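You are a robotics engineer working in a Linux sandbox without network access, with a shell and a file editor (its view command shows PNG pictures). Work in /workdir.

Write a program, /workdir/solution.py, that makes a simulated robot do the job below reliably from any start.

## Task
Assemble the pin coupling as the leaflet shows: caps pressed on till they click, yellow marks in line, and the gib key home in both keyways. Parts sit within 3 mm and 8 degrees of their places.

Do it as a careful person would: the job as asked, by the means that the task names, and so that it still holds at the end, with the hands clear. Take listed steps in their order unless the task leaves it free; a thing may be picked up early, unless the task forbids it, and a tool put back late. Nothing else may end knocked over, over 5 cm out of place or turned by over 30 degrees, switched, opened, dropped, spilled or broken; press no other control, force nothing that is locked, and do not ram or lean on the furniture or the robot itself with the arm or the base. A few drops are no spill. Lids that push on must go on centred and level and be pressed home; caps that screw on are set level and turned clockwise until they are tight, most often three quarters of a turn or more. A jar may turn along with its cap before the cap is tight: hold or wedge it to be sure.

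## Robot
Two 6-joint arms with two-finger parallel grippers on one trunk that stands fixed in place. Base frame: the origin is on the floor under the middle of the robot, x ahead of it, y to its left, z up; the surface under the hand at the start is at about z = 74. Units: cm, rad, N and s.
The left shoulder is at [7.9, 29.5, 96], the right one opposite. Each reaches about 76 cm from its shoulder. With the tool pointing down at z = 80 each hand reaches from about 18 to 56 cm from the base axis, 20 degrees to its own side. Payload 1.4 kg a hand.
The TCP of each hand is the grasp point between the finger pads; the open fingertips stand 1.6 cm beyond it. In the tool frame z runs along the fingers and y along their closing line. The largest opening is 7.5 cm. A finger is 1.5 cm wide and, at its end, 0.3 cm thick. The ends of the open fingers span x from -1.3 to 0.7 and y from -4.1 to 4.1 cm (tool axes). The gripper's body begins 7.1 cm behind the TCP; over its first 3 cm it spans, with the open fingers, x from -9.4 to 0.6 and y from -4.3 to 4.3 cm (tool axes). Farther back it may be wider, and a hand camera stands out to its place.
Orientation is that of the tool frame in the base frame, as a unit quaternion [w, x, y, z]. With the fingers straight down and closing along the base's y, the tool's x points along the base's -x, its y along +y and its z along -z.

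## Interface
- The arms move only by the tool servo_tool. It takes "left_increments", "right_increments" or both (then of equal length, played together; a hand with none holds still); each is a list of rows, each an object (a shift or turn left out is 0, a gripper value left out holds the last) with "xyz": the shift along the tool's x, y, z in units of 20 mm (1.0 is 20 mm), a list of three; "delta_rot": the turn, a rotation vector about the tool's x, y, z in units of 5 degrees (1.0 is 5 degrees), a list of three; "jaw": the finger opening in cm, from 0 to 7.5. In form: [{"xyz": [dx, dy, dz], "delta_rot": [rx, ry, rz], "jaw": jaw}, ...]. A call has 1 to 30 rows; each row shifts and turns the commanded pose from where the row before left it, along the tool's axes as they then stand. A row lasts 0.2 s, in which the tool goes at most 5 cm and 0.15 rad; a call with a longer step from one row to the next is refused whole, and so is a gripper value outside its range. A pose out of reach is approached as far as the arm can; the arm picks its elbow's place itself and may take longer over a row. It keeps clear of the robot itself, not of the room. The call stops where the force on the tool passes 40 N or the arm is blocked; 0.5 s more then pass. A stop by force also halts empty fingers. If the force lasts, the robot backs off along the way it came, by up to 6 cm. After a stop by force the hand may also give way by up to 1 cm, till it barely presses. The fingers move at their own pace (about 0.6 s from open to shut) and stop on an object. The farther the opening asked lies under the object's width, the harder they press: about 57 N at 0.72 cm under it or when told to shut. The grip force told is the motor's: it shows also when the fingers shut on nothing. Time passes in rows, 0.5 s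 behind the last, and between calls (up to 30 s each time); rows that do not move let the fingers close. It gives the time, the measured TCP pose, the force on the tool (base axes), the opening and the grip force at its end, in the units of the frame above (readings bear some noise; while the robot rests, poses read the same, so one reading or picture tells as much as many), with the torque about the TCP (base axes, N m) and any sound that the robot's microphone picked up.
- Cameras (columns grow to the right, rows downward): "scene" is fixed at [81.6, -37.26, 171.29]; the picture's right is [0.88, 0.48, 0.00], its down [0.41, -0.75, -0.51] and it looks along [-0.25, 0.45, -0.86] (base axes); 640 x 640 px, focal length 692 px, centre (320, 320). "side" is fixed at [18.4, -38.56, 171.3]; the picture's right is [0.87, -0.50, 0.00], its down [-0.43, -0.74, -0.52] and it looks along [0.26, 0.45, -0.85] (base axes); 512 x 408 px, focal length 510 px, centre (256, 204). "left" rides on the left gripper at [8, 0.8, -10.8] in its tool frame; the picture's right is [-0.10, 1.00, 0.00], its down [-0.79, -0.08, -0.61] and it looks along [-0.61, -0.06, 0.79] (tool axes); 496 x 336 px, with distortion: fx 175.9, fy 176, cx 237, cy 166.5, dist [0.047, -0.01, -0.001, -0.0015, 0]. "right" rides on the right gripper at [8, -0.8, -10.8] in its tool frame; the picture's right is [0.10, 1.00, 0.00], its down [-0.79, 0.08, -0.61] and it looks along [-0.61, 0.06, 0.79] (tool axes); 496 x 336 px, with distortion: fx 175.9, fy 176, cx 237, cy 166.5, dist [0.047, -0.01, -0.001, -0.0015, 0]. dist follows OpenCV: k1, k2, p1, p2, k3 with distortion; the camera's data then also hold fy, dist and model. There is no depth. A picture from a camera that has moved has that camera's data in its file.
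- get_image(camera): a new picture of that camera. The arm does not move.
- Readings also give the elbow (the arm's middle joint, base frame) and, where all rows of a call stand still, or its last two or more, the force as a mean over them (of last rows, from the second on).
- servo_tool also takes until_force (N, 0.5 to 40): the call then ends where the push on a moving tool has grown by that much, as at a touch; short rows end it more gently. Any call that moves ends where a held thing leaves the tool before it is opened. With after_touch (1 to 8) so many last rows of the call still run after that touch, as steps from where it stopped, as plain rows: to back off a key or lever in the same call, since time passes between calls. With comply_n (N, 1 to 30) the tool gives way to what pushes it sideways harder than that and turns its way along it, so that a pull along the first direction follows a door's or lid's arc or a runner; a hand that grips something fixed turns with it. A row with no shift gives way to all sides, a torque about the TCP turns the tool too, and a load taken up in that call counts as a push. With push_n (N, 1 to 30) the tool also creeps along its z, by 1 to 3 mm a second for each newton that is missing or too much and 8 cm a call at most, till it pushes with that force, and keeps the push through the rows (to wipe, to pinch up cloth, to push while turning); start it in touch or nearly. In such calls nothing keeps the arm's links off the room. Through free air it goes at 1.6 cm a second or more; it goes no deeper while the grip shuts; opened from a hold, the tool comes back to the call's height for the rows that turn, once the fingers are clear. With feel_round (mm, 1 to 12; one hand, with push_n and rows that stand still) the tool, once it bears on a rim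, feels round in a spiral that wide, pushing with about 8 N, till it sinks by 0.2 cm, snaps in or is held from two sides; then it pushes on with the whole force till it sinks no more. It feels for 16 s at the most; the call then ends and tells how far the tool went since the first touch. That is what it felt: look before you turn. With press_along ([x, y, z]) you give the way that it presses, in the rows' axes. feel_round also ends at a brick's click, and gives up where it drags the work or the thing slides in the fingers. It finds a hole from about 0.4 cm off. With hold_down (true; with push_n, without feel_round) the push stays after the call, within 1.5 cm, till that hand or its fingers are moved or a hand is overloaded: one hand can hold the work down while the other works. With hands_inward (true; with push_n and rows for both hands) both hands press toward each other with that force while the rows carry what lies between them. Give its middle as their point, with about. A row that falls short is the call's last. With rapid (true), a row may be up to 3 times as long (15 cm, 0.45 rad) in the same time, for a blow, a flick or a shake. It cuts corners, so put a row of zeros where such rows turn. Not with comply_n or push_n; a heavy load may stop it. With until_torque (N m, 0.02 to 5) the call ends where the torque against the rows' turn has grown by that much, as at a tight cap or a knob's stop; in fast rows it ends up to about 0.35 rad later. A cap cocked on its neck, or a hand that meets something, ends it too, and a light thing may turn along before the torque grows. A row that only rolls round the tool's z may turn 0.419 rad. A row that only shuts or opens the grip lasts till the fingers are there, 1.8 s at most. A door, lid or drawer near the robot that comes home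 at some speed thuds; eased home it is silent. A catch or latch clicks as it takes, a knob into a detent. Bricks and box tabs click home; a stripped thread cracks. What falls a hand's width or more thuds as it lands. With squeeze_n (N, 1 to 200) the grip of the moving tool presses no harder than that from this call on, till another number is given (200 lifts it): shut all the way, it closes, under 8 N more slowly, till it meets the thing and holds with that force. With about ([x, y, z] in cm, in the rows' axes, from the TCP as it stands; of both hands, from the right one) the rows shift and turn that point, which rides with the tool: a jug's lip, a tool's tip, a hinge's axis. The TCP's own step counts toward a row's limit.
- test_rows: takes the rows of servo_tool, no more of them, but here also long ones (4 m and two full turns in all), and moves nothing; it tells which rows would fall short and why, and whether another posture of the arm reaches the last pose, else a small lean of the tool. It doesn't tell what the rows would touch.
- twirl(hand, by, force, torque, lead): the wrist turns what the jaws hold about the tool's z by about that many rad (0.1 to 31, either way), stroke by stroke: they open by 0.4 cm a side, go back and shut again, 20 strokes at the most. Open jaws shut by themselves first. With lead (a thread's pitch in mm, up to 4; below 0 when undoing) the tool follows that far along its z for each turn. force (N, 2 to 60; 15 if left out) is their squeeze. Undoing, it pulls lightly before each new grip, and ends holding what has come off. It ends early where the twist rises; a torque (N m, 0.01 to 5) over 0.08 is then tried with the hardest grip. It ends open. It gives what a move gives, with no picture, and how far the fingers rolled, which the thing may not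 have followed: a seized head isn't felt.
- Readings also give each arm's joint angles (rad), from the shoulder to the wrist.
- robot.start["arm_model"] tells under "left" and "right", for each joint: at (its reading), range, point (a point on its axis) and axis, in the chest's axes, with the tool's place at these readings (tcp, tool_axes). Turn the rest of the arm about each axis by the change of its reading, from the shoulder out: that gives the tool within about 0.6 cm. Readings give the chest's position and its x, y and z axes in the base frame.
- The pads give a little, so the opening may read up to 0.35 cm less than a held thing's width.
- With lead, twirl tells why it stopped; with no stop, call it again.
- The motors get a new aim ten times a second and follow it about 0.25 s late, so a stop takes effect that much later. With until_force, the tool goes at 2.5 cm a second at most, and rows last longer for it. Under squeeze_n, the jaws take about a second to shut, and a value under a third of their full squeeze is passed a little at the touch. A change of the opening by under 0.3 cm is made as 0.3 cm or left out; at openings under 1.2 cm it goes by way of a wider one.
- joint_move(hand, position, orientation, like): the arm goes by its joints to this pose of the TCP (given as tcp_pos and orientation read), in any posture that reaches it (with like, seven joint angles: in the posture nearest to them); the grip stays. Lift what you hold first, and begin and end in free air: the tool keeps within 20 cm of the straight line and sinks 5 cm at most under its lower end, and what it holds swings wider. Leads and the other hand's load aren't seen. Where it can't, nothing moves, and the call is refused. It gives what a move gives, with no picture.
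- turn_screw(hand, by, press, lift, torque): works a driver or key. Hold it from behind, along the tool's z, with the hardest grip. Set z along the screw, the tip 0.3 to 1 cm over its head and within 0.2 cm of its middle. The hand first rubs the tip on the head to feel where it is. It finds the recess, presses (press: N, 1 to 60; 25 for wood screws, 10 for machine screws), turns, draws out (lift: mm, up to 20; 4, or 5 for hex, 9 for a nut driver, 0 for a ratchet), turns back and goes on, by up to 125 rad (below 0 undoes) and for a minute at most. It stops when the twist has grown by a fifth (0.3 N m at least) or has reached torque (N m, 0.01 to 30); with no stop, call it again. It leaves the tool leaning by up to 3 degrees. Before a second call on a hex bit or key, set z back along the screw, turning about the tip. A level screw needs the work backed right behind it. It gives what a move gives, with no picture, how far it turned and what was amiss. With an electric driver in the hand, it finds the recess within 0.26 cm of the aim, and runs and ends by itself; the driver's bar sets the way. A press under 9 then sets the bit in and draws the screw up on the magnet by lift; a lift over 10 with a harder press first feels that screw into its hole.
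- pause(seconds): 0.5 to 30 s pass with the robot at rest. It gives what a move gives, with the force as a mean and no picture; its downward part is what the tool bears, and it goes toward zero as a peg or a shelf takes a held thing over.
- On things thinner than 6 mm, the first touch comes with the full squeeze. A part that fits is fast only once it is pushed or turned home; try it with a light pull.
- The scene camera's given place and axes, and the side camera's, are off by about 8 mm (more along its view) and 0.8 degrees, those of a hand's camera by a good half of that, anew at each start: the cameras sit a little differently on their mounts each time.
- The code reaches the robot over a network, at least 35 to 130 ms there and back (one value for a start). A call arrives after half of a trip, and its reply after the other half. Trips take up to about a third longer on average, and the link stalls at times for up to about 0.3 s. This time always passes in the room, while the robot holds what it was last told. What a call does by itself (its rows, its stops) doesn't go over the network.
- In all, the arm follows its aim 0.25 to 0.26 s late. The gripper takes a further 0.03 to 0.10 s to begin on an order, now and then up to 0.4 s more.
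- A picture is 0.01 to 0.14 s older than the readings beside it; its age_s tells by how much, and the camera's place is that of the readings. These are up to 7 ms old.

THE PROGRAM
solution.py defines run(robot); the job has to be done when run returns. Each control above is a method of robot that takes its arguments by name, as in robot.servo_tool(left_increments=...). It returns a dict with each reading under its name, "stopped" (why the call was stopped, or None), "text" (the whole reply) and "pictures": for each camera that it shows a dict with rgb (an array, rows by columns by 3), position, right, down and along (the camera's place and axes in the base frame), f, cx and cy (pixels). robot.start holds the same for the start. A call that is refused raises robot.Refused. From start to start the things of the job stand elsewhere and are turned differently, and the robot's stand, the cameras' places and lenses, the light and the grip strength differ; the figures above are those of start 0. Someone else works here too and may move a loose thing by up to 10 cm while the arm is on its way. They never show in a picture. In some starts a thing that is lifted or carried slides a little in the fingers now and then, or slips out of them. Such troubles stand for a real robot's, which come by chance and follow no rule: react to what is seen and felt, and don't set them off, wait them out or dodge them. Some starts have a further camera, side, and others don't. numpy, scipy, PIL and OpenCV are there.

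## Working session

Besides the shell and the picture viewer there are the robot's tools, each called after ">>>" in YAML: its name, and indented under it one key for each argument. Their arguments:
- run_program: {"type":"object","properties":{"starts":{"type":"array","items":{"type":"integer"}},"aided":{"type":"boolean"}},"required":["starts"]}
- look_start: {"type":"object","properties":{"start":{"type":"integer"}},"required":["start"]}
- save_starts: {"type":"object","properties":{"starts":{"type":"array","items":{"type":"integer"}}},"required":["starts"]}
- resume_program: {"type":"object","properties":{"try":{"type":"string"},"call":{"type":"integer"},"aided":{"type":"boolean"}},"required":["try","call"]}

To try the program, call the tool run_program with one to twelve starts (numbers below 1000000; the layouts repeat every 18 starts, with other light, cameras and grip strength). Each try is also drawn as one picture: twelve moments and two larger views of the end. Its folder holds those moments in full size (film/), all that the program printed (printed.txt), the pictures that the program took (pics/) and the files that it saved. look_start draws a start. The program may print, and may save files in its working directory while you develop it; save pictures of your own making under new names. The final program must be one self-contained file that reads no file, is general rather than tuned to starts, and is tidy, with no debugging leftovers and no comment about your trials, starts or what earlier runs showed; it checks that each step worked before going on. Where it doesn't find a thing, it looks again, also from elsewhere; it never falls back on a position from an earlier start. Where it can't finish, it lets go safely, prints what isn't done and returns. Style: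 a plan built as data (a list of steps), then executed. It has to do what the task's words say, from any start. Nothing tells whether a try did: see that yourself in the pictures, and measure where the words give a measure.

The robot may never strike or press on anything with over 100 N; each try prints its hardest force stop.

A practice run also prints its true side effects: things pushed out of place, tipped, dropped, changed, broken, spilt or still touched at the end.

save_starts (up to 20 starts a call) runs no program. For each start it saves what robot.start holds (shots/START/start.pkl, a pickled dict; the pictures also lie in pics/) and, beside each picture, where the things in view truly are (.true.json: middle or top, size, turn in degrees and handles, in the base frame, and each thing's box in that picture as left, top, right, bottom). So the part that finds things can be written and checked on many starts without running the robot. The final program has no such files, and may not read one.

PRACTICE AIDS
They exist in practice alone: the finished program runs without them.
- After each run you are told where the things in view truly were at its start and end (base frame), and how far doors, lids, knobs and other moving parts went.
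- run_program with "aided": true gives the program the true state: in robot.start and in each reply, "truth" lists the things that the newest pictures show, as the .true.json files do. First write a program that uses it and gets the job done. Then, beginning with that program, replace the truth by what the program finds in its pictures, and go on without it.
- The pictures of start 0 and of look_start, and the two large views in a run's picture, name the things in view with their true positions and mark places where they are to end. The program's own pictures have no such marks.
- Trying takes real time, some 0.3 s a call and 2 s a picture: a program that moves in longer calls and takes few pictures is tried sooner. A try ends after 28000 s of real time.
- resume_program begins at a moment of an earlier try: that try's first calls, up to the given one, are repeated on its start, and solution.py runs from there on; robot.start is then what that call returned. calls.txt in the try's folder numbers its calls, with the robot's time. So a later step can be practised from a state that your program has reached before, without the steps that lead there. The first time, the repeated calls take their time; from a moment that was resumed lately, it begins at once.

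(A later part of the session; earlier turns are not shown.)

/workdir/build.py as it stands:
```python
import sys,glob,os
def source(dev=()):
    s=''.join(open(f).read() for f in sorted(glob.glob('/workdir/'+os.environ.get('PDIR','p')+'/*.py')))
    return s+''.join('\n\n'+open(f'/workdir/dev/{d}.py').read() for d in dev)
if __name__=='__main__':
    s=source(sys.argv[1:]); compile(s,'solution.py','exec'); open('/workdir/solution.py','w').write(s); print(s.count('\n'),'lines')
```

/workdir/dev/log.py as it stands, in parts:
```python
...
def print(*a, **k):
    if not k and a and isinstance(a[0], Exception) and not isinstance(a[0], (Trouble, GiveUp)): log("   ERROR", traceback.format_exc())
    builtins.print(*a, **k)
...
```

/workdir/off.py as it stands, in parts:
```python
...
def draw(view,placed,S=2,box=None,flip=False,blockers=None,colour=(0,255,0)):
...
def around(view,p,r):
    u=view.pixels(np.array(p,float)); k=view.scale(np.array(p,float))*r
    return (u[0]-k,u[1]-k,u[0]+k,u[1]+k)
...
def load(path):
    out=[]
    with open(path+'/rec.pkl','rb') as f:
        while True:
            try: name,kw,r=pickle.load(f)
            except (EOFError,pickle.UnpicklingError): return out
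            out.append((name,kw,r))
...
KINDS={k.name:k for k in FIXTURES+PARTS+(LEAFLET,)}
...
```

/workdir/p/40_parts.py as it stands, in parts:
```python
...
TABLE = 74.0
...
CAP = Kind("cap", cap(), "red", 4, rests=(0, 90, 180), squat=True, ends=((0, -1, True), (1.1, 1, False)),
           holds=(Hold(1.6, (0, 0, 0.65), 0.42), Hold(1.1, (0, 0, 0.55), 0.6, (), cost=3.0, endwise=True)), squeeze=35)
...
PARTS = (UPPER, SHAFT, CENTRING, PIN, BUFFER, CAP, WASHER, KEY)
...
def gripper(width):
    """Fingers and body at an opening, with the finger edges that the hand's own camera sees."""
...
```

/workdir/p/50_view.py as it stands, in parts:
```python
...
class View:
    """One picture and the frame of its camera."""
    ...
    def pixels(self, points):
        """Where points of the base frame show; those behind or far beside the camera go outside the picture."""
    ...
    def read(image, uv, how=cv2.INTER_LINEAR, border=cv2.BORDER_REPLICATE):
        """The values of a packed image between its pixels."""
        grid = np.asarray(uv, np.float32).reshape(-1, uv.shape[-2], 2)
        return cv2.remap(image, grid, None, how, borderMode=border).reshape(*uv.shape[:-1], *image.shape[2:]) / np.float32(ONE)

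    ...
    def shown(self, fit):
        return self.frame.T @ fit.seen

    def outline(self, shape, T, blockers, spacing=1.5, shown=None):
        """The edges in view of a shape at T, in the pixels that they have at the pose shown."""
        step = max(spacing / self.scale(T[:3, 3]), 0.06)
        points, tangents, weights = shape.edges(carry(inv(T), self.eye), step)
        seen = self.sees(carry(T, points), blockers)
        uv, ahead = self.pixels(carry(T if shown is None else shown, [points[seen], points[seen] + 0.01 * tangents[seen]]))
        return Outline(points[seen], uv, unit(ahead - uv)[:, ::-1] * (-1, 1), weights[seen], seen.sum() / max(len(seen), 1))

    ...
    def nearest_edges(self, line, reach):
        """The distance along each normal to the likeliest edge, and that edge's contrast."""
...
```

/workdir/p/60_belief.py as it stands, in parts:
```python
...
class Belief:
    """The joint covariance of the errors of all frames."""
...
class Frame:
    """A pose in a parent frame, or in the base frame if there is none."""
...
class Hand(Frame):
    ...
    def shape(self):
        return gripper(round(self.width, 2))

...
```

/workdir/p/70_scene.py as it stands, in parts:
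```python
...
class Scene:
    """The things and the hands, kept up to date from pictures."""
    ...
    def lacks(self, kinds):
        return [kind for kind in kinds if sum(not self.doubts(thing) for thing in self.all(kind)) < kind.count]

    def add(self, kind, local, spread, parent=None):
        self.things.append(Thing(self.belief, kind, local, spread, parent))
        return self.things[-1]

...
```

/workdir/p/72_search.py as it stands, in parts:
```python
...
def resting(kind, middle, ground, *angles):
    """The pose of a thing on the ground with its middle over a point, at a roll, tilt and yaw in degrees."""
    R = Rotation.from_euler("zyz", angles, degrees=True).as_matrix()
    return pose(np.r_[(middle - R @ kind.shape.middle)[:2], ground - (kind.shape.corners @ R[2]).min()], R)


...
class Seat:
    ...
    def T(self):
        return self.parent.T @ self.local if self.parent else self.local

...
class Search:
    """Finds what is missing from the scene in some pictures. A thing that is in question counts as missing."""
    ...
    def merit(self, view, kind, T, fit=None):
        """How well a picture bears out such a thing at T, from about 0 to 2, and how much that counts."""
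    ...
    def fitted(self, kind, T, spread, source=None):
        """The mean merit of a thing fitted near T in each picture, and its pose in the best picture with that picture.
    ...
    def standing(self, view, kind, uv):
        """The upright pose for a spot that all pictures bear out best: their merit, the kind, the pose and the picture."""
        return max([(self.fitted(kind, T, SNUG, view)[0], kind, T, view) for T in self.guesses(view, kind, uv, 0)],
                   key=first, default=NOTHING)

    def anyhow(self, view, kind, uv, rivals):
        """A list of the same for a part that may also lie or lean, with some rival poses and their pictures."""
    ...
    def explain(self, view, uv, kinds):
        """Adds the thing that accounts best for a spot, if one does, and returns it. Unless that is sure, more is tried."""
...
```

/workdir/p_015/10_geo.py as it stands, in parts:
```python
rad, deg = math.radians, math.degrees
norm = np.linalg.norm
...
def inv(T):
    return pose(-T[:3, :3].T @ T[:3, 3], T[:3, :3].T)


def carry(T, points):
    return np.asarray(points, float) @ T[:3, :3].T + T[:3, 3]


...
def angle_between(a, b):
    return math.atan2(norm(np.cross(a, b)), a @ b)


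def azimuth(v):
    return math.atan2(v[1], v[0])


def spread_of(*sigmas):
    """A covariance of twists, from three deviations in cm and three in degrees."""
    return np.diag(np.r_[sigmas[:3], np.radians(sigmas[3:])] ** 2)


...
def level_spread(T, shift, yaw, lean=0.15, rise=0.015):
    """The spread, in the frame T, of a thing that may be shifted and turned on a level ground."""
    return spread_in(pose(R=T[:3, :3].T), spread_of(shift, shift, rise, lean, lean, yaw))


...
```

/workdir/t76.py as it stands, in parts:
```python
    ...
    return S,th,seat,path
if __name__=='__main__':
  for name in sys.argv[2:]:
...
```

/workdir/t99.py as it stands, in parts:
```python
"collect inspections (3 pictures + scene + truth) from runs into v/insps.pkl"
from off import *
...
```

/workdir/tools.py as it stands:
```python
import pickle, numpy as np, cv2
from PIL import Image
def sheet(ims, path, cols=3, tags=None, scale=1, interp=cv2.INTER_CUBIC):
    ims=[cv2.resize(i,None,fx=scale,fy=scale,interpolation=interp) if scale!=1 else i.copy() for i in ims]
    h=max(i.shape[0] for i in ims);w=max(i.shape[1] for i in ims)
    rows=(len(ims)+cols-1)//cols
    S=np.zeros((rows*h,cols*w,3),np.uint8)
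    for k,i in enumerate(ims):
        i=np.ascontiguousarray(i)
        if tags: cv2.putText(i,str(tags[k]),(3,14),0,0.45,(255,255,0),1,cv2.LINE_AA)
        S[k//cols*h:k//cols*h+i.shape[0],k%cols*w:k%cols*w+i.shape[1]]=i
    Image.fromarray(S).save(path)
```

```bash
cd /workdir; cat > t100.py <<'EOF'
"rebuild inspections; usage: t100.py kind [-p idx...]"
from off import *
I=pickle.load(open('v/insps.pkl','rb'))
def rebuild(o):
    S=Scene.__new__(Scene); S.belief=Belief(); S.things=[]; S.edge=np.float32([(15,-70),(90,-70),(90,70),(15,70)]); S.empty=[]; S.upset=True; S.shunned=[]; S.hands={}; S.lost=[]
    last=o['snaps'][-1]
    for t in last['things']:
        if t['id']==o['me']['id']: continue
        x=S.add(KINDS[t['kind']],t['T'],spread_of(.05,.05,.05,.2,.2,.2)); x.merit=t['merit']; x.state=t['state']
    V=[]
    for s in o['snaps']:
        f=Frame(S.belief,s['T'],spread_of(.12,.12,.12,.3,.3,.3))
        v=View({**s['picture'],'rgb':cv2.imdecode(s['picture']['rgb'],cv2.IMREAD_COLOR)},f); v.table_colour=s['colour']
        sh=[(gripper(round(h['width'],2)),h['T']) for h in s['hands'].values()]
        v.robot=[(a,inv(s['T'])@T) for a,T in sh]; V.append(v)
    return S,V,carry(o['me']['T'],KINDS[o['kind']].shape.middle)
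def run(o):
    S,V,p=rebuild(o); k=KINDS[o['kind']]
    kinds=[x for x in S.lacks(PARTS) if x.colour in k.shows]
    return S,V,p,Search(S,V).explain(V[0],V[0].pixels(p),kinds)
if __name__=='__main__':
    kind=sys.argv[1]; L=[o for o in I if o['kind']==kind]; idx=[int(a) for a in sys.argv[2:] if a.isdigit()] or range(len(L)); ims=[]
    for i in idx:
        o=L[i]; t0=time.time(); S,V,p,f=run(o)
        print(i,o['run'],o['n'],p.round(1),'->',f and (f.kind.name,round(float(f.merit),2),round(deg(angle_between(f.T[:3,2],Z))),round(deg(azimuth(f.T[:3,2]))),(f.middle-p).round(1).tolist()),f'{time.time()-t0:.0f}s')
        if '-p' in sys.argv:
            for v in V:
                im=draw(v,[(f.kind.shape,f.T)] if f and '-o' in sys.argv else [],128,around(v,p,1.7),flip=True); im=np.ascontiguousarray(cv2.resize(im,(128,128)))
                if v is V[0]: cv2.putText(im,f"{i}:{f and round(deg(angle_between(f.T[:3,2],Z)))}",(2,12),0,.45,(0,0,255),1)
                ims.append(im)
    if ims:
        while len(ims)%12: ims.append(ims[0]*0)
        cv2.imwrite('v/a.png',np.vstack([np.hstack(ims[i:i+12]) for i in range(0,len(ims),12)])[...,::-1])
EOF
timeout 560 python3 t100.py cap -p
```

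```text
0 015_start100 562 [38.3 -3.3 74.6] -> ('cap', 1.73, 180, 148, [-0.0, -0.0, -0.0]) 1s
1 015_start100 586 [ 30. -28.  75.] -> ('cap', 1.82, 180, 1, [-0.8, -1.1, -0.4]) 1s
2 015_start100 616 [ 30. -28.  75.] -> ('cap', 1.81, 180, -139, [-0.5, -1.1, -0.4]) 1s
3 015_start100 645 [ 30. -28.  75.] -> ('cap', 1.51, 0, 68, [-0.1, -1.4, -0.4]) 0s
4 015_start100 725 [ 37.1 -15.6  74.8] -> ('cap', 1.6, 90, -96, [0.0, -0.0, -0.0]) 1s
5 015_start100 742 [ 37.4 -15.4  74.6] -> None 0s
6 015_start103 427 [ 49.3 -11.5  74.6] -> ('cap', 1.59, 0, 10, [0.0, 0.0, -0.0]) 1s
7 015_start103 536 [ 42.3 -25.4  74.8] -> ('cap', 1.45, 0, 7, [0.0, 0.0, -0.2]) 1s
8 015_start103 553 [ 42.7 -25.3  74.6] -> None 0s
9 015_start103 570 [ 37.7 -26.7  74.6] -> ('cap', 1.58, 0, 50, [0.0, 0.2, -0.0]) 1s
10 015_start105 552 [35.9 -4.4 74.8] -> ('cap', 1.55, 90, -115, [-0.0, -0.1, -0.0]) 1s
11 015_start105 683 [ 58.3 -23.5  74.8] -> ('cap', 1.71, 90, -123, [-0.0, 0.0, 0.0]) 1s
12 015_start90 546 [42.7 13.9 74.6] -> ('cap', 1.7, 0, -153, [0.0, -0.0, -0.0]) 1s
13 015_start90 564 [43.  13.7 74.6] -> ('cap', 1.67, 90, 59, [0.4, -0.2, 0.2]) 1s
14 015_start90 634 [43.   0.2 74.6] -> ('cap', 1.75, 180, -140, [-0.0, -0.0, -0.0]) 1s
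15 015_start90 660 [ 30. -24.  75.] -> ('cap', 1.47, 0, -29, [-0.6, 1.5, -0.4]) 0s
16 015_start91 418 [45.7 -4.4 74.8] -> ('cap', 1.67, 90, -172, [-0.0, -0.0, -0.0]) 1s
17 015_start92 402 [ 45.4 -19.7  74.6] -> ('cap', 1.59, 0, 64, [0.0, 0.1, -0.0]) 1s
18 015_start92 419 [ 45.8 -19.4  74.5] -> ('cap', 1.58, 0, 83, [-0.5, -0.1, 0.0]) 1s
19 015_start92 485 [ 51.9 -16.1  74.5] -> ('cap', 1.71, 180, -30, [0.1, -0.0, 0.0]) 1s
20 015_start92 520 [ 55.2 -19.2  74.5] -> ('cap', 1.74, 180, -58, [0.0, 0.0, 0.0]) 1s
21 015_start92 545 [ 26. -16.  75.] -> ('cap', 1.53, 0, 105, [-0.5, -1.2, -0.4]) 0s
22 015_start93 537 [46.  -1.4 74.8] -> ('cap', 1.67, 90, -159, [0.0, 0.0, -0.0]) 1s
23 015_start93 678 [ 52.8 -36.3  74.6] -> ('cap', 1.57, 0, 51, [0.0, -0.0, -0.0]) 1s
24 015_start93 695 [ 53.2 -36.4  74.5] -> ('cap', 1.53, 0, 38, [-0.7, 0.2, 0.0]) 1s
25 015_start93 861 [ 52.9 -20.8  74.6] -> ('cap', 1.6, 0, 33, [0.0, 0.0, -0.0]) 1s
26 015_start93 878 [ 53.4 -20.8  74.5] -> ('cap', 1.56, 0, 109, [-0.1, -0.3, 0.0]) 1s
27 015_start94 484 [54.8 -2.6 74.6] -> ('cap', 1.63, 0, -73, [0.1, -0.2, -0.0]) 1s
28 015_start94 645 [ 50.4 -22.6  74.8] -> ('cap', 1.71, 90, 153, [-0.0, 0.0, -0.0]) 1s
29 015_start94 679 [ 49.9 -26.5  74.6] -> ('cap', 1.87, 180, 140, [-0.0, -0.0, -0.0]) 1s
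30 015_start94 703 [ 30. -30.  75.] -> ('cap', 1.48, 0, 1, [-1.0, 1.1, -0.4]) 0s
31 015_start95 469 [ 43.4 -22.   74.6] -> ('cap', 1.73, 90, -53, [0.0, 0.0, 0.2]) 1s
32 015_start95 579 [52.4 -9.2 74.8] -> ('cap', 1.8, 90, -129, [0.0, -0.0, 0.0]) 1s
33 015_start96 493 [46.7  4.2 74.8] -> ('cap', 1.73, 90, 103, [0.0, 0.0, -0.0]) 1s
34 015_start96 581 [36.   0.  74.8] -> ('cap', 1.6, 90, 61, [0.1, -0.3, 0.0]) 1s
35 015_start96 599 [36.6 -0.8 74.6] -> ('cap', 1.61, 90, 43, [-0.5, 0.3, 0.2]) 1s
36 015_start96 686 [43.2  1.9 74.6] -> ('cap', 1.86, 180, -120, [-0.0, -0.0, -0.0]) 1s
37 015_start96 710 [36. 24. 75.] -> ('cap', 1.46, 0, -147, [-0.3, 1.5, -0.4]) 0s
38 015_start98 460 [35.1 -6.3 74.6] -> ('cap', 1.74, 0, -134, [0.0, 0.0, -0.0]) 1s
39 015_start99 506 [53.3 -4.4 74.6] -> ('cap', 1.48, 90, -87, [-0.0, 0.1, 0.2]) 1s
40 015_start99 595 [54.3 -6.7 74.6] -> ('cap', 1.42, 0, 63, [-0.0, 0.2, -0.0]) 1s
41 015_start99 612 [54.6 -6.4 74.6] -> None 0s
42 015_start99 630 [49.7 -8.4 74.6] -> ('cap', 1.64, 180, -48, [-0.0, -0.0, -0.0]) 1s
43 015_start99 654 [ 30. -28.  75.] -> ('cap', 1.25, 0, -158, [-1.4, 0.9, -0.4]) 0s
```

View /workdir/v/a.png

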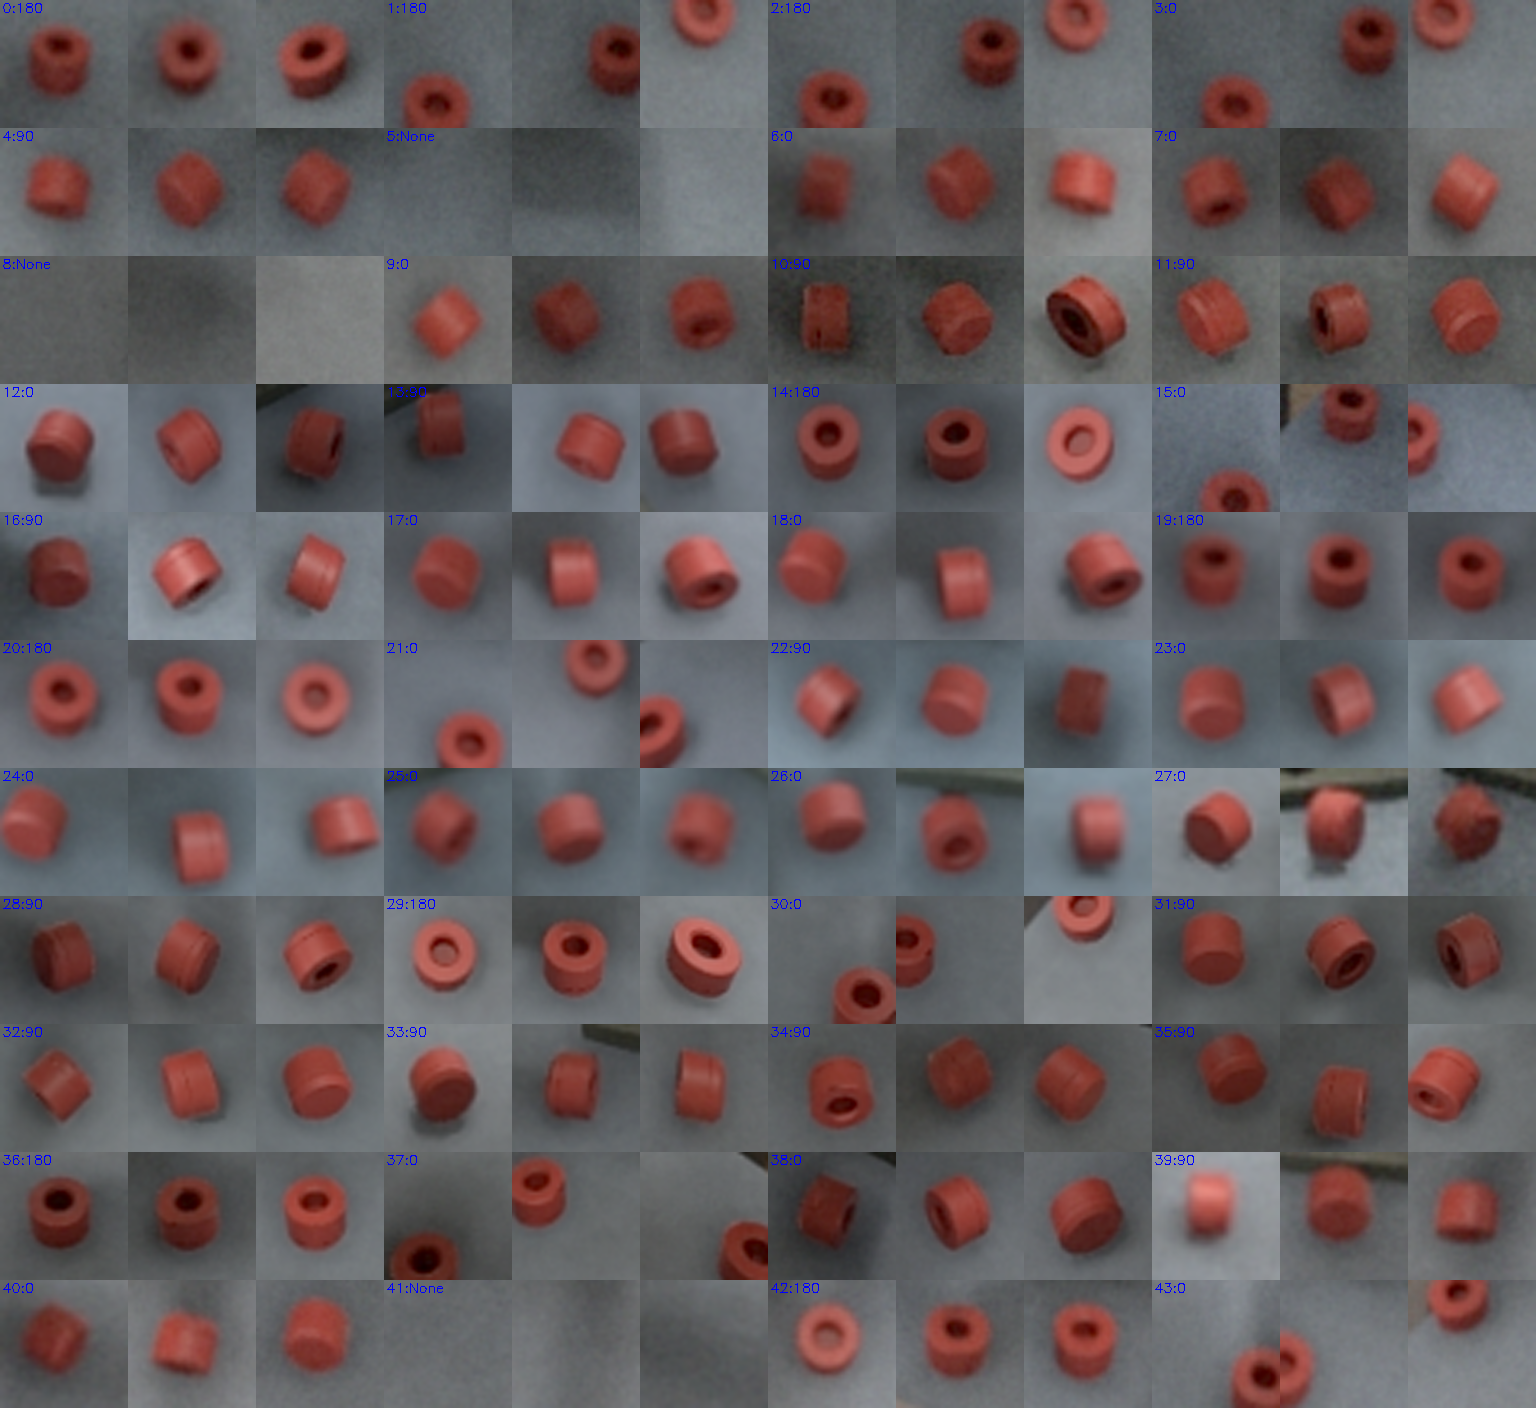

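```bash
cd /workdir; cat > t101.py <<'EOF'
from t100 import *
L=[o for o in I if o['kind']=='cap']
for i in map(int,sys.argv[1:]):
    S,V,p=rebuild(L[i]); s=Search(S,V); v=V[0]; uv=v.pixels(p)
    b=s.standing(v,CAP,uv)
    ent=s.anyhow(v,CAP,uv,[b[2:]])
    print(i,'standing',round(b[0],2),'anyhow',sorted([(round(float(e[0]),2),round(deg(angle_between(e[2][:3,2],Z))),round(deg(azimuth(e[2][:3,2])))) for e in ent],reverse=True)[:5])
    m=carry(b[2],CAP.shape.middle)
    r=[(round(float(s.fitted(CAP,resting(CAP,m,TABLE,0,90,y),level_spread(b[2],0.3,3,1,0.15))[0]),2),y) for y in range(-180,180,15)]
    print('   brute',sorted(r,reverse=True)[:4],'upright',[round(float(s.fitted(CAP,resting(CAP,m,TABLE,0,t,0),level_spread(b[2],0.3,3,1,0.15))[0]),2) for t in (0,180)])
EOF
python3 t101.py 6 7 9 12 17 18 23 24 25 26 27 38 40; sed -n 1,198p p/30_shape.py | grep -n "def \|class " ; sed -n '/^class Shape/,$p' p/30_shape.py
```

```text
6 standing 1.64 anyhow [(1.59, 0, 0), (1.54, 90, -97), (1.53, 90, -99), (1.47, 90, -90), (1.42, 0, -47)]
   brute [(1.59, -105), (1.55, -90), (1.47, 75), (1.39, 90)] upright [1.64, 1.15]
7 standing 1.56 anyhow [(1.45, 0, 0), (1.44, 90, 141), (1.43, 90, 139), (1.39, 90, 139), (1.33, 0, -19)]
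   brute [(1.5, 135), (1.42, 150), (1.3, 120), (1.26, -45)] upright [1.58, 1.11]
9 standing 1.67 anyhow [(1.58, 0, 0), (1.57, 0, -10), (1.52, 90, 104), (1.51, 90, 101), (1.5, 90, 108)]
   brute [(1.6, 105), (1.5, 90), (1.43, 120), (1.32, -75)] upright [1.67, 1.17]
12 standing 1.79 anyhow [(1.7, 0, 0), (1.62, 0, 164), (1.58, 90, 37), (1.58, 90, 29), (1.57, 90, 37)]
   brute [(1.67, 30), (1.57, 45), (1.56, -135), (1.54, -150)] upright [1.79, 1.34]
17 standing 1.68 anyhow [(1.59, 0, 0), (1.55, 90, -82), (1.54, 90, -77), (1.49, 90, -77), (1.46, 90, -68)]
   brute [(1.63, -75), (1.51, -90), (1.42, -60), (1.4, 105)] upright [1.68, 1.19]
18 standing 1.69 anyhow [(1.58, 0, 0), (1.57, 90, -75), (1.57, 90, -82), (1.56, 90, -80), (1.52, 90, -80)]
   brute [(1.65, -75), (1.48, -90), (1.46, -60), (1.39, 105)] upright [1.69, 1.19]
23 standing 1.61 anyhow [(1.57, 0, 0), (1.44, 0, 161), (1.43, 90, -92), (1.41, 90, -87), (1.39, 90, -81)]
   brute [(1.52, -90), (1.39, -75), (1.38, 90), (1.3, -105)] upright [1.61, 1.1]
24 standing 1.6 anyhow [(1.53, 0, 0), (1.45, 90, -101), (1.43, 90, -105), (1.43, 90, -113), (1.42, 90, -111)]
   brute [(1.54, -105), (1.43, 75), (1.35, -120), (1.33, -90)] upright [1.63, 1.15]
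25 standing 1.67 anyhow [(1.6, 0, 0), (1.48, 90, 105), (1.47, 90, 104), (1.47, 0, 53), (1.41, 90, 114)]
   brute [(1.58, 105), (1.46, 90), (1.45, 120), (1.38, -60)] upright [1.67, 1.22]
26 standing 1.67 anyhow [(1.56, 0, 0), (1.56, 0, -7), (1.54, 90, 105), (1.52, 90, 101), (1.49, 90, 113)]
   brute [(1.65, 105), (1.54, 90), (1.53, 120), (1.37, 75)] upright [1.66, 1.19]
27 standing 1.75 anyhow [(1.63, 0, 0), (1.59, 90, 155), (1.59, 90, 145), (1.57, 90, 143), (1.56, 90, 154)]
   brute [(1.7, 165), (1.68, 150), (1.63, 135), (1.59, 120)] upright [1.75, 1.37]
38 standing 1.83 anyhow [(1.74, 0, 0), (1.69, 90, 18), (1.69, 90, 11), (1.66, 90, 12), (1.63, 90, 6)]
   brute [(1.77, 15), (1.7, 0), (1.58, -165), (1.55, -180)] upright [1.83, 1.33]
40 standing 1.49 anyhow [(1.42, 0, 0), (1.37, 90, -98), (1.34, 90, -89), (1.34, 90, -96), (1.32, 90, -101)]
   brute [(1.46, -90), (1.41, -105), (1.28, -75), (1.22, 90)] upright [1.49, 0.99]
5:class Drum:
8:    def __init__(self, r, z0, z1, at=(0, 0), holes=()):
14:    def span(self, o, d, grow):
25:    def distance(self, p):
31:class Hull:
36:    def __init__(self, corners):
40:    def span(self, o, d, grow):
45:    def distance(self, p):
49:def block(xs, ys, zs):
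53:def points_along(a, b, step):
60:def skin_of(solid, step):
71:class Shape:
74:    def __init__(self, *solids, slack=-0.04, contrast=1.0, inner=1.0, fuzz=0.15):
81:    def drum(self, r, z0, z1, bevel=(0, 0), at=(0, 0), holes=(), notch=0):
88:    def mouth(self, r, z, at=(0, 0), up=1, bevel=0.05, notch=0):
92:    def path(self, *points):
96:    def box(self, xs, ys, zs):
106:    def corners(self):
110:    def middle(self):
114:    def radius(self):
118:    def skin(self):
122:    def core(self):
131:    def distance(self, p):
134:    def may_hide(self, T, eye, point, radius):
138:    def hides(self, points, eye, grow=-0.04):
152:    def exposure(self, T, eye, placed):
162:    def samples(self, step):
175:    def edges(self, eye, step):
class Shape:
    """Solids that hide what is behind them, and the edges that they show in a picture."""

    def __init__(self, *solids, slack=-0.04, contrast=1.0, inner=1.0, fuzz=0.15):
        self.solids, self.slack = list(solids), slack
        self.contrast = contrast     # how well its edges show
        self.inner = inner           # and those of them that lie inside its outline
        self.fuzz = fuzz             # pixels by which its whole outline may look too large or too small
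        self.rims, self.walls, self.lines = [], [], []

    def drum(self, r, z0, z1, bevel=(0, 0), at=(0, 0), holes=(), notch=0):
        """Adds a cylinder. bevel gives the chamfers of its two rims, notch the half width of a gap toward +y."""
        self.solids.append(Drum(r, z0, z1, at, holes))
        self.walls.append((r, z0 + bevel[0], z1 - bevel[1], at, notch))
        self.rims += [(r, z1, at, 1, 1, bevel[1], notch), (r, z0, at, 1, -1, bevel[0], notch)]
        return self

    def mouth(self, r, z, at=(0, 0), up=1, bevel=0.05, notch=0):
        self.rims.append((r, z, at, -1, up, bevel, notch))
        return self

    def path(self, *points):
        self.lines += [(np.array(a, float), np.array(b, float)) for a, b in zip(points, points[1:])]
        return self

    def box(self, xs, ys, zs):
        self.solids.append(block(xs, ys, zs))
        outline = [(xs[i], ys[j]) for i, j in ((0, 0), (1, 0), (1, 1), (0, 1), (0, 0))]
        for z in zs:
            self.path(*[(x, y, z) for x, y in outline])
        for x, y in outline[1:]:
            self.path((x, y, zs[0]), (x, y, zs[1]))
        return self

    @cached_property
    def corners(self):
        return np.vstack([solid.corners for solid in self.solids])

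    @cached_property
    def middle(self):
        return (self.corners.min(0) + self.corners.max(0)) / 2

    @cached_property
    def radius(self):
        return norm(self.corners - self.middle, axis=1).max()

    @cached_property
    def skin(self):
        return np.vstack([skin_of(solid, 0.5) for solid in self.solids])

    @cached_property
    def core(self):
        """Points well inside it."""
        low, high = self.corners.min(0), self.corners.max(0)
        points = np.random.default_rng(0).uniform(low, high, (4000, 3))
        inside = self.distance(points) < -min(0.25, (high - low).min() / 4)
        for hole in [hole for solid in self.solids for hole in solid.holes]:
            inside &= hole.distance(points) > 0.1
        return points[inside][:150]

    def distance(self, p):
        return np.min([solid.distance(p) for solid in self.solids], axis=0)

    def may_hide(self, T, eye, point, radius):
        way, off = eye - point, carry(T, self.middle) - point
        return norm(off - np.clip(off @ way / (way @ way), 0, 1) * way) < self.radius + radius

    def hides(self, points, eye, grow=-0.04):
        """Which of the points the shape hides from the eye."""
        reach, hidden = norm(eye - points, axis=1), np.zeros(len(points), bool)
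        way = (eye - points) / reach[:, None]
        for solid in self.solids:
            near, far = solid.span(points, way, grow)
            near, far = np.maximum(near, 0.03), np.minimum(far, reach)
            if solid.holes and (far > near).any():
                spans = [hole.span(points, way, 0.05 + max(grow, 0)) for hole in solid.holes]
                for a, b in spans + spans[::-1]:
                    near = np.where((a <= near) & (b > near), b, near)
            hidden |= far > near
        return hidden

    def exposure(self, T, eye, placed):
        """The share of its edges that an eye sees past some placed shapes when it is at T."""
        points, middle = carry(T, self.edges(carry(inv(T), eye), 0.25)[0]), carry(T, self.middle)
        seen = np.ones(len(points), bool)
        for other, where in placed:
            if other.may_hide(where, eye, middle, self.radius):
                seen &= ~other.hides(carry(inv(where), points), carry(inv(where), eye), other.slack)
        return seen.mean()

    @lru_cache(maxsize=500)
    def samples(self, step):
        """Points along the rims, with their radial directions and their rims' data, and points along the lines."""
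        rims, lines = [np.zeros((0, 9))], [np.zeros((0, 6))]
        for r, z, at, out, up, bevel, notch in self.rims:
            n = max(10, int(2 * math.pi * r / step))
            a = (np.arange(n) + 0.5) * 2 * math.pi / n
            radial = np.c_[np.cos(a), np.sin(a), np.zeros(n)]
            p = np.r_[at, z] + r * radial
            rims.append(np.c_[p, radial, np.tile((out, up, bevel), (n, 1))][(abs(p[:, 0]) >= notch) | (p[:, 1] < 0)])
        for a, b in self.lines:
            lines.append(points_along(a, b, step))
        return np.vstack(rims), np.vstack(lines)

    def edges(self, eye, step):
        """Points on the edges that the eye sees, their tangents, and their weights: creases count less."""
        rims, lines = self.samples(1.25 ** round(math.log(step, 1.25)))
        p, radial, (out, up, bevel) = rims[:, :3], rims[:, 3:6], rims[:, 6:].T
        flat, side = up * (eye[2] - p[:, 2]), out * ((eye - p) * radial).sum(1)
        crease, keep = (flat > 0) & (side > 0), (flat > 0) | (side > 0)
        share = np.where(crease, 0.5, (flat > 0) != (flat + side > 0))
        shown = p - (bevel * share * out)[:, None] * radial - np.outer(bevel * (1 - share) * up, Z)
        lines = [lines]
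        for r, z0, z1, at, notch in self.walls:
            v = eye[:2] - at
            for sign in (1, -1) if norm(v) > 1.2 * r else ():
                a = azimuth(v) + sign * math.acos(r / norm(v))
                x, y = at[0] + r * math.cos(a), at[1] + r * math.sin(a)
                if abs(x) >= notch or y < 0:
                    lines.append(points_along(np.array([x, y, z0]), np.array([x, y, z1]), step))
        lines = np.vstack(lines)
        seen = ~self.hides(np.vstack([p[keep], lines[:, :3]]), eye)
        tangents = np.vstack([radial[keep][:, [1, 0, 2]] * (-1, 1, 1), lines[:, 3:]])
        weights = np.concatenate([1 - 0.5 * crease[keep], np.ones(len(lines))])
        points, weights = np.vstack([shown[keep], lines[:, :3]])[seen], weights[seen]
        if self.inner < 1:
            weights *= np.where(self.hides(points, 2 * points - eye), self.inner, 1)
        return points, tangents[seen], weights
```

```bash
cd /workdir; cat > t102.py <<'EOF'
from t100 import *
L=[o for o in I if o['kind']=='cap']; rows=[]
for a in sys.argv[1:]:
    i,y=map(int,a.split(':'))
    S,V,p=rebuild(L[i]); s=Search(S,V); v=V[0]; uv=v.pixels(p)
    b=s.standing(v,CAP,uv); m=carry(b[2],CAP.shape.middle); ims=[]
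    for T in (resting(CAP,m,TABLE,0,90,y),resting(CAP,m,TABLE,0,0,0)):
        out=[]
        for v in V:
            fit=v.fit(CAP.shape,T,level_spread(b[2],0.3,3,1,0.15),[]); sh=v.shown(fit)
            out.append((round(float(fit.rate),2),round(float(s.merit(v,CAP,fit.T,fit)[0]),2),round(float(norm(fit.seen[:3,3])/norm((inv(v.frame.T)@fit.T)[:3,3])),3)))
            ims.append(cv2.resize(draw(v,[(CAP.shape,sh)],240,around(v,p,1.4),flip=True),(240,240)))
        print(i,out)
    rows.append(np.hstack(ims))
cv2.imwrite('v/a.png',np.vstack(rows)[...,::-1])
EOF
python3 t102.py 38:15 17:-75 23:-90 12:30
```

```text
38 [(0.76, 1.74, 0.997), (0.78, 1.7, 1.007), (0.84, 1.87, 1.007)]
38 [(0.79, 1.83, 1.017), (0.81, 1.76, 1.008), (0.91, 1.91, 1.0)]
17 [(0.85, 1.68, 0.993), (0.79, 1.5, 1.015), (0.8, 1.71, 1.015)]
17 [(0.84, 1.62, 1.001), (0.82, 1.81, 1.024), (0.75, 1.62, 1.009)]
23 [(0.83, 1.6, 0.993), (0.79, 1.55, 1.004), (0.79, 1.43, 1.015)]
23 [(0.89, 1.62, 0.996), (0.78, 1.58, 1.013), (0.84, 1.65, 1.022)]
12 [(0.79, 1.8, 0.998), (0.76, 1.73, 1.012), (0.74, 1.55, 1.011)]
12 [(0.83, 1.82, 1.004), (0.84, 1.88, 1.016), (0.84, 1.7, 1.015)]
```

View /workdir/v/a.png

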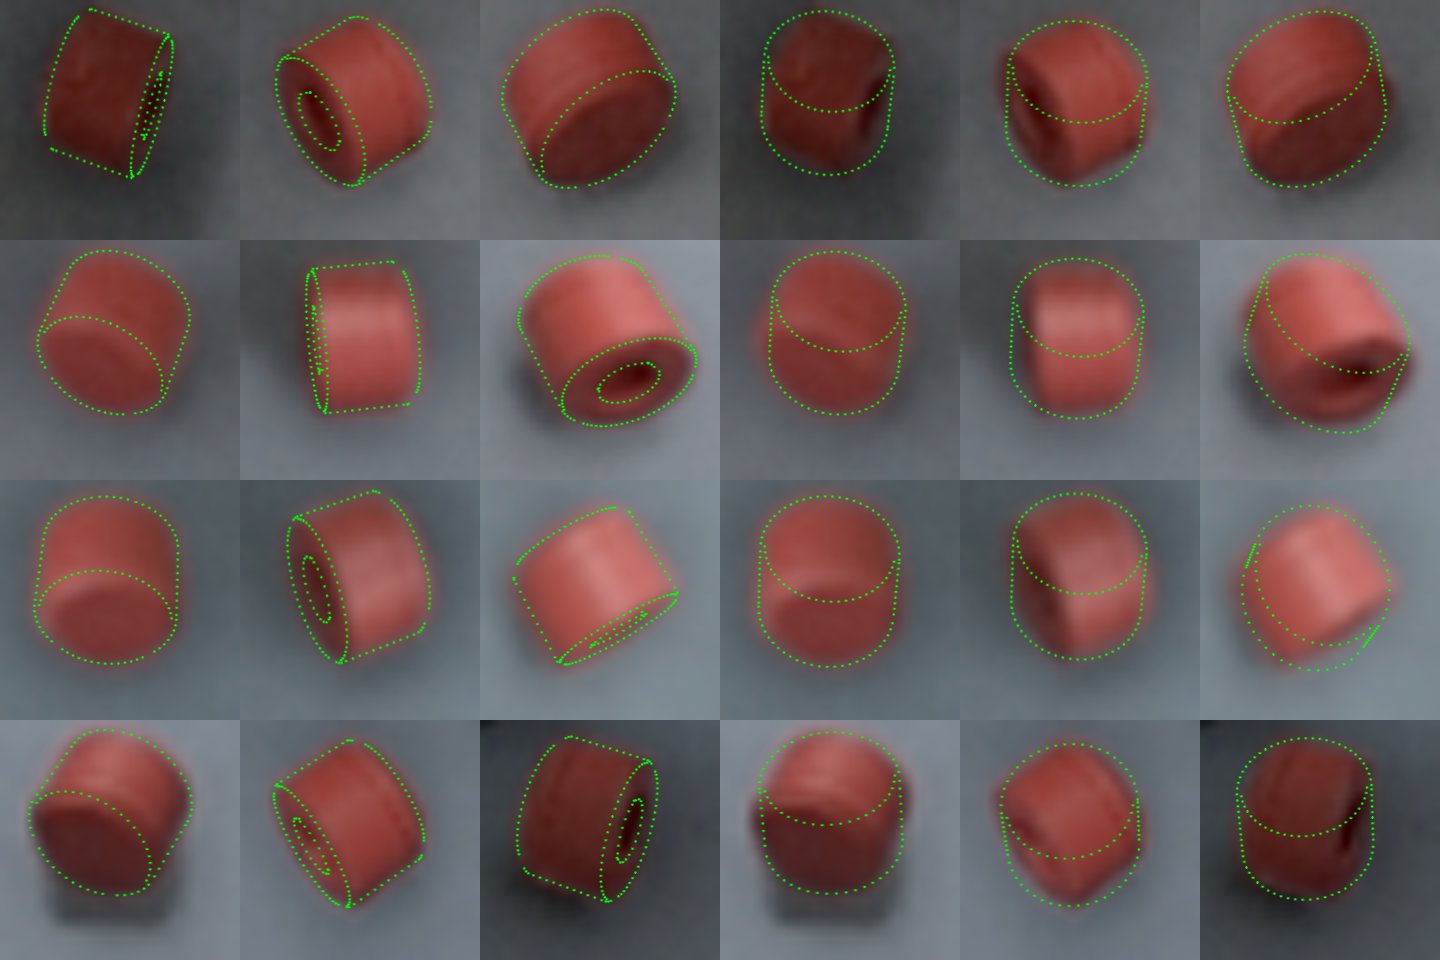

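```bash
cd /workdir; cat > t103.py <<'EOF'
from t100 import *
L=[o for o in I if o['kind']=='cap']
def snug(v,kind,fit,sig):
    line=v.outline(kind.shape,fit.T,[],1.0,v.shown(fit))
    off,c=v.nearest_edges(line,1.5); w=line.weights*np.minimum(c/0.09,1)**2
    return (w@np.exp(-0.5*(off/sig)**2))/w.sum()
def snug2(v,kind,fit):
    "orientation-sensitive, unsaturated: gradient along the normal at the line against the best within 2 px"
    line=v.outline(kind.shape,fit.T,[],1.0,v.shown(fit))
    s=np.arange(-3,3.01,0.5); P=v.read(v.tones,line.uv[:,None]+s[None,:,None]*line.normals[:,None],cv2.INTER_CUBIC)
    g=norm(P[:,2:]-P[:,:-2],axis=2); return g[:,5]@line.weights/(g.max(1)@line.weights)
lying=[4,6,7,9,10,11,12,13,16,17,18,22,23,24,25,26,27,28,31,32,33,34,35,38,39,40]
for i in lying+[0,14,19,20,29,36,42]:
    S,V,p=rebuild(L[i]); s=Search(S,V); v=V[0]; uv=v.pixels(p)
    b=s.standing(v,CAP,uv); m=carry(b[2],CAP.shape.middle); res=[]
    for t,y in [(90,y) for y in range(-180,180,20)]+[(0,0),(180,0)]:
        T=resting(CAP,m,TABLE,0,t,y); out=[]
        for v in V:
            fit=v.fit(CAP.shape,T,level_spread(b[2],0.4,6,1,0.15),[])
            out.append((s.merit(v,CAP,fit.T,fit)[0],snug(v,CAP,fit,.3),snug(v,CAP,fit,.5),snug2(v,CAP,fit)))
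        res.append((t,y,np.mean(out,0)))
    ly=max(res[:-2],key=lambda r:r[2][0]+r[2][1]); print(i,ly[1],ly[2],'up',res[-2][2]-ly[2],'inv',res[-1][2]-ly[2])
EOF
python3 t103.py
```

```text
4 -100 [1.68 0.59 0.74 0.91] up [ 0.01 -0.16 -0.15 -0.06] inv [-0.5  -0.17 -0.16 -0.1 ]
6 -100 [1.63 0.6  0.73 0.92] up [ 0.05 -0.24 -0.2  -0.07] inv [-0.44 -0.24 -0.2  -0.11]
7 140 [1.54 0.61 0.75 0.92] up [ 0.04 -0.28 -0.26 -0.16] inv [-0.43 -0.29 -0.28 -0.21]
9 100 [1.58 0.63 0.77 0.92] up [ 0.09 -0.27 -0.24 -0.11] inv [-0.4  -0.3  -0.28 -0.16]
10 -120 [1.64 0.71 0.84 0.94] up [-0.15 -0.39 -0.34 -0.23] inv [-0.61 -0.37 -0.32 -0.26]
11 -120 [1.78 0.72 0.83 0.92] up [-0.13 -0.32 -0.25 -0.1 ] inv [-0.63 -0.31 -0.24 -0.15]
12 40 [1.68 0.66 0.78 0.89] up [ 0.12 -0.27 -0.23 -0.07] inv [-0.33 -0.28 -0.24 -0.13]
13 60 [1.76 0.76 0.85 0.94] up [-0.01 -0.41 -0.32 -0.17] inv [-0.46 -0.4  -0.32 -0.22]
16 -180 [1.72 0.52 0.69 0.89] up [ 0.04 -0.11 -0.1  -0.09] inv [-0.45 -0.13 -0.12 -0.13]
17 -80 [1.62 0.61 0.76 0.93] up [ 0.06 -0.22 -0.22 -0.13] inv [-0.43 -0.21 -0.21 -0.17]
18 -80 [1.64 0.59 0.74 0.93] up [ 0.05 -0.23 -0.21 -0.11] inv [-0.45 -0.24 -0.22 -0.15]
22 -160 [1.74 0.64 0.76 0.92] up [-0.01 -0.24 -0.2  -0.07] inv [-0.49 -0.21 -0.19 -0.12]
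23 -80 [1.46 0.54 0.7  0.92] up [ 0.15 -0.06 -0.06 -0.07] inv [-0.35 -0.08 -0.09 -0.12]
24 -100 [1.53 0.51 0.65 0.9 ] up [ 0.06 -0.13 -0.12 -0.09] inv [-0.38 -0.14 -0.15 -0.14]
25 100 [1.53 0.57 0.74 0.91] up [ 0.16 -0.13 -0.11 -0.  ] inv [-0.29 -0.15 -0.14 -0.07]
26 100 [1.62 0.63 0.77 0.94] up [ 0.06 -0.15 -0.1  -0.05] inv [-0.4  -0.14 -0.11 -0.12]
27 160 [1.74 0.73 0.85 0.92] up [ 0.02 -0.28 -0.21 -0.04] inv [-0.34 -0.31 -0.25 -0.12]
28 160 [1.73 0.61 0.78 0.92] up [-0.04 -0.25 -0.24 -0.09] inv [-0.5  -0.25 -0.24 -0.13]
31 -60 [1.76 0.59 0.76 0.89] up [-0.03 -0.16 -0.18 -0.05] inv [-0.49 -0.14 -0.16 -0.1 ]
32 -120 [1.78 0.52 0.68 0.89] up [ 0.03 -0.12 -0.13 -0.12] inv [-0.49 -0.16 -0.16 -0.18]
33 100 [1.82 0.66 0.8  0.93] up [ 0.01 -0.23 -0.19 -0.13] inv [-0.49 -0.28 -0.23 -0.19]
34 60 [1.7  0.73 0.85 0.94] up [-0.01 -0.3  -0.24 -0.08] inv [-0.52 -0.32 -0.26 -0.12]
35 40 [1.68 0.67 0.79 0.92] up [ 0.   -0.3  -0.27 -0.11] inv [-0.47 -0.32 -0.3  -0.16]
38 0 [1.69 0.54 0.7  0.88] up [ 0.13 -0.11 -0.12 -0.04] inv [-0.36 -0.13 -0.13 -0.08]
39 -80 [1.62 0.55 0.72 0.92] up [-0.02 -0.04 -0.05 -0.06] inv [-0.43 -0.07 -0.07 -0.11]
40 -100 [1.46 0.64 0.77 0.92] up [ 0.04 -0.15 -0.13 -0.04] inv [-0.47 -0.18 -0.15 -0.09]
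0 60 [1.29 0.46 0.62 0.84] up [0.16 0.12 0.11 0.06] inv [0.53 0.12 0.13 0.09]
14 140 [1.27 0.38 0.55 0.76] up [0.23 0.33 0.26 0.17] inv [0.56 0.28 0.26 0.18]
19 -80 [1.33 0.5  0.67 0.88] up [0.1  0.26 0.18 0.06] inv [0.48 0.22 0.17 0.07]
20 -80 [1.24 0.38 0.57 0.83] up [0.2  0.31 0.21 0.08] inv [0.57 0.28 0.22 0.11]
29 60 [1.32 0.4  0.56 0.77] up [0.25 0.36 0.27 0.15] inv [0.63 0.32 0.29 0.17]
36 -140 [1.43 0.47 0.62 0.83] up [0.13 0.31 0.24 0.11] inv [0.53 0.27 0.24 0.13]
42 -40 [1.19 0.42 0.57 0.79] up [0.16 0.26 0.21 0.13] inv [0.52 0.2  0.18 0.15]
```

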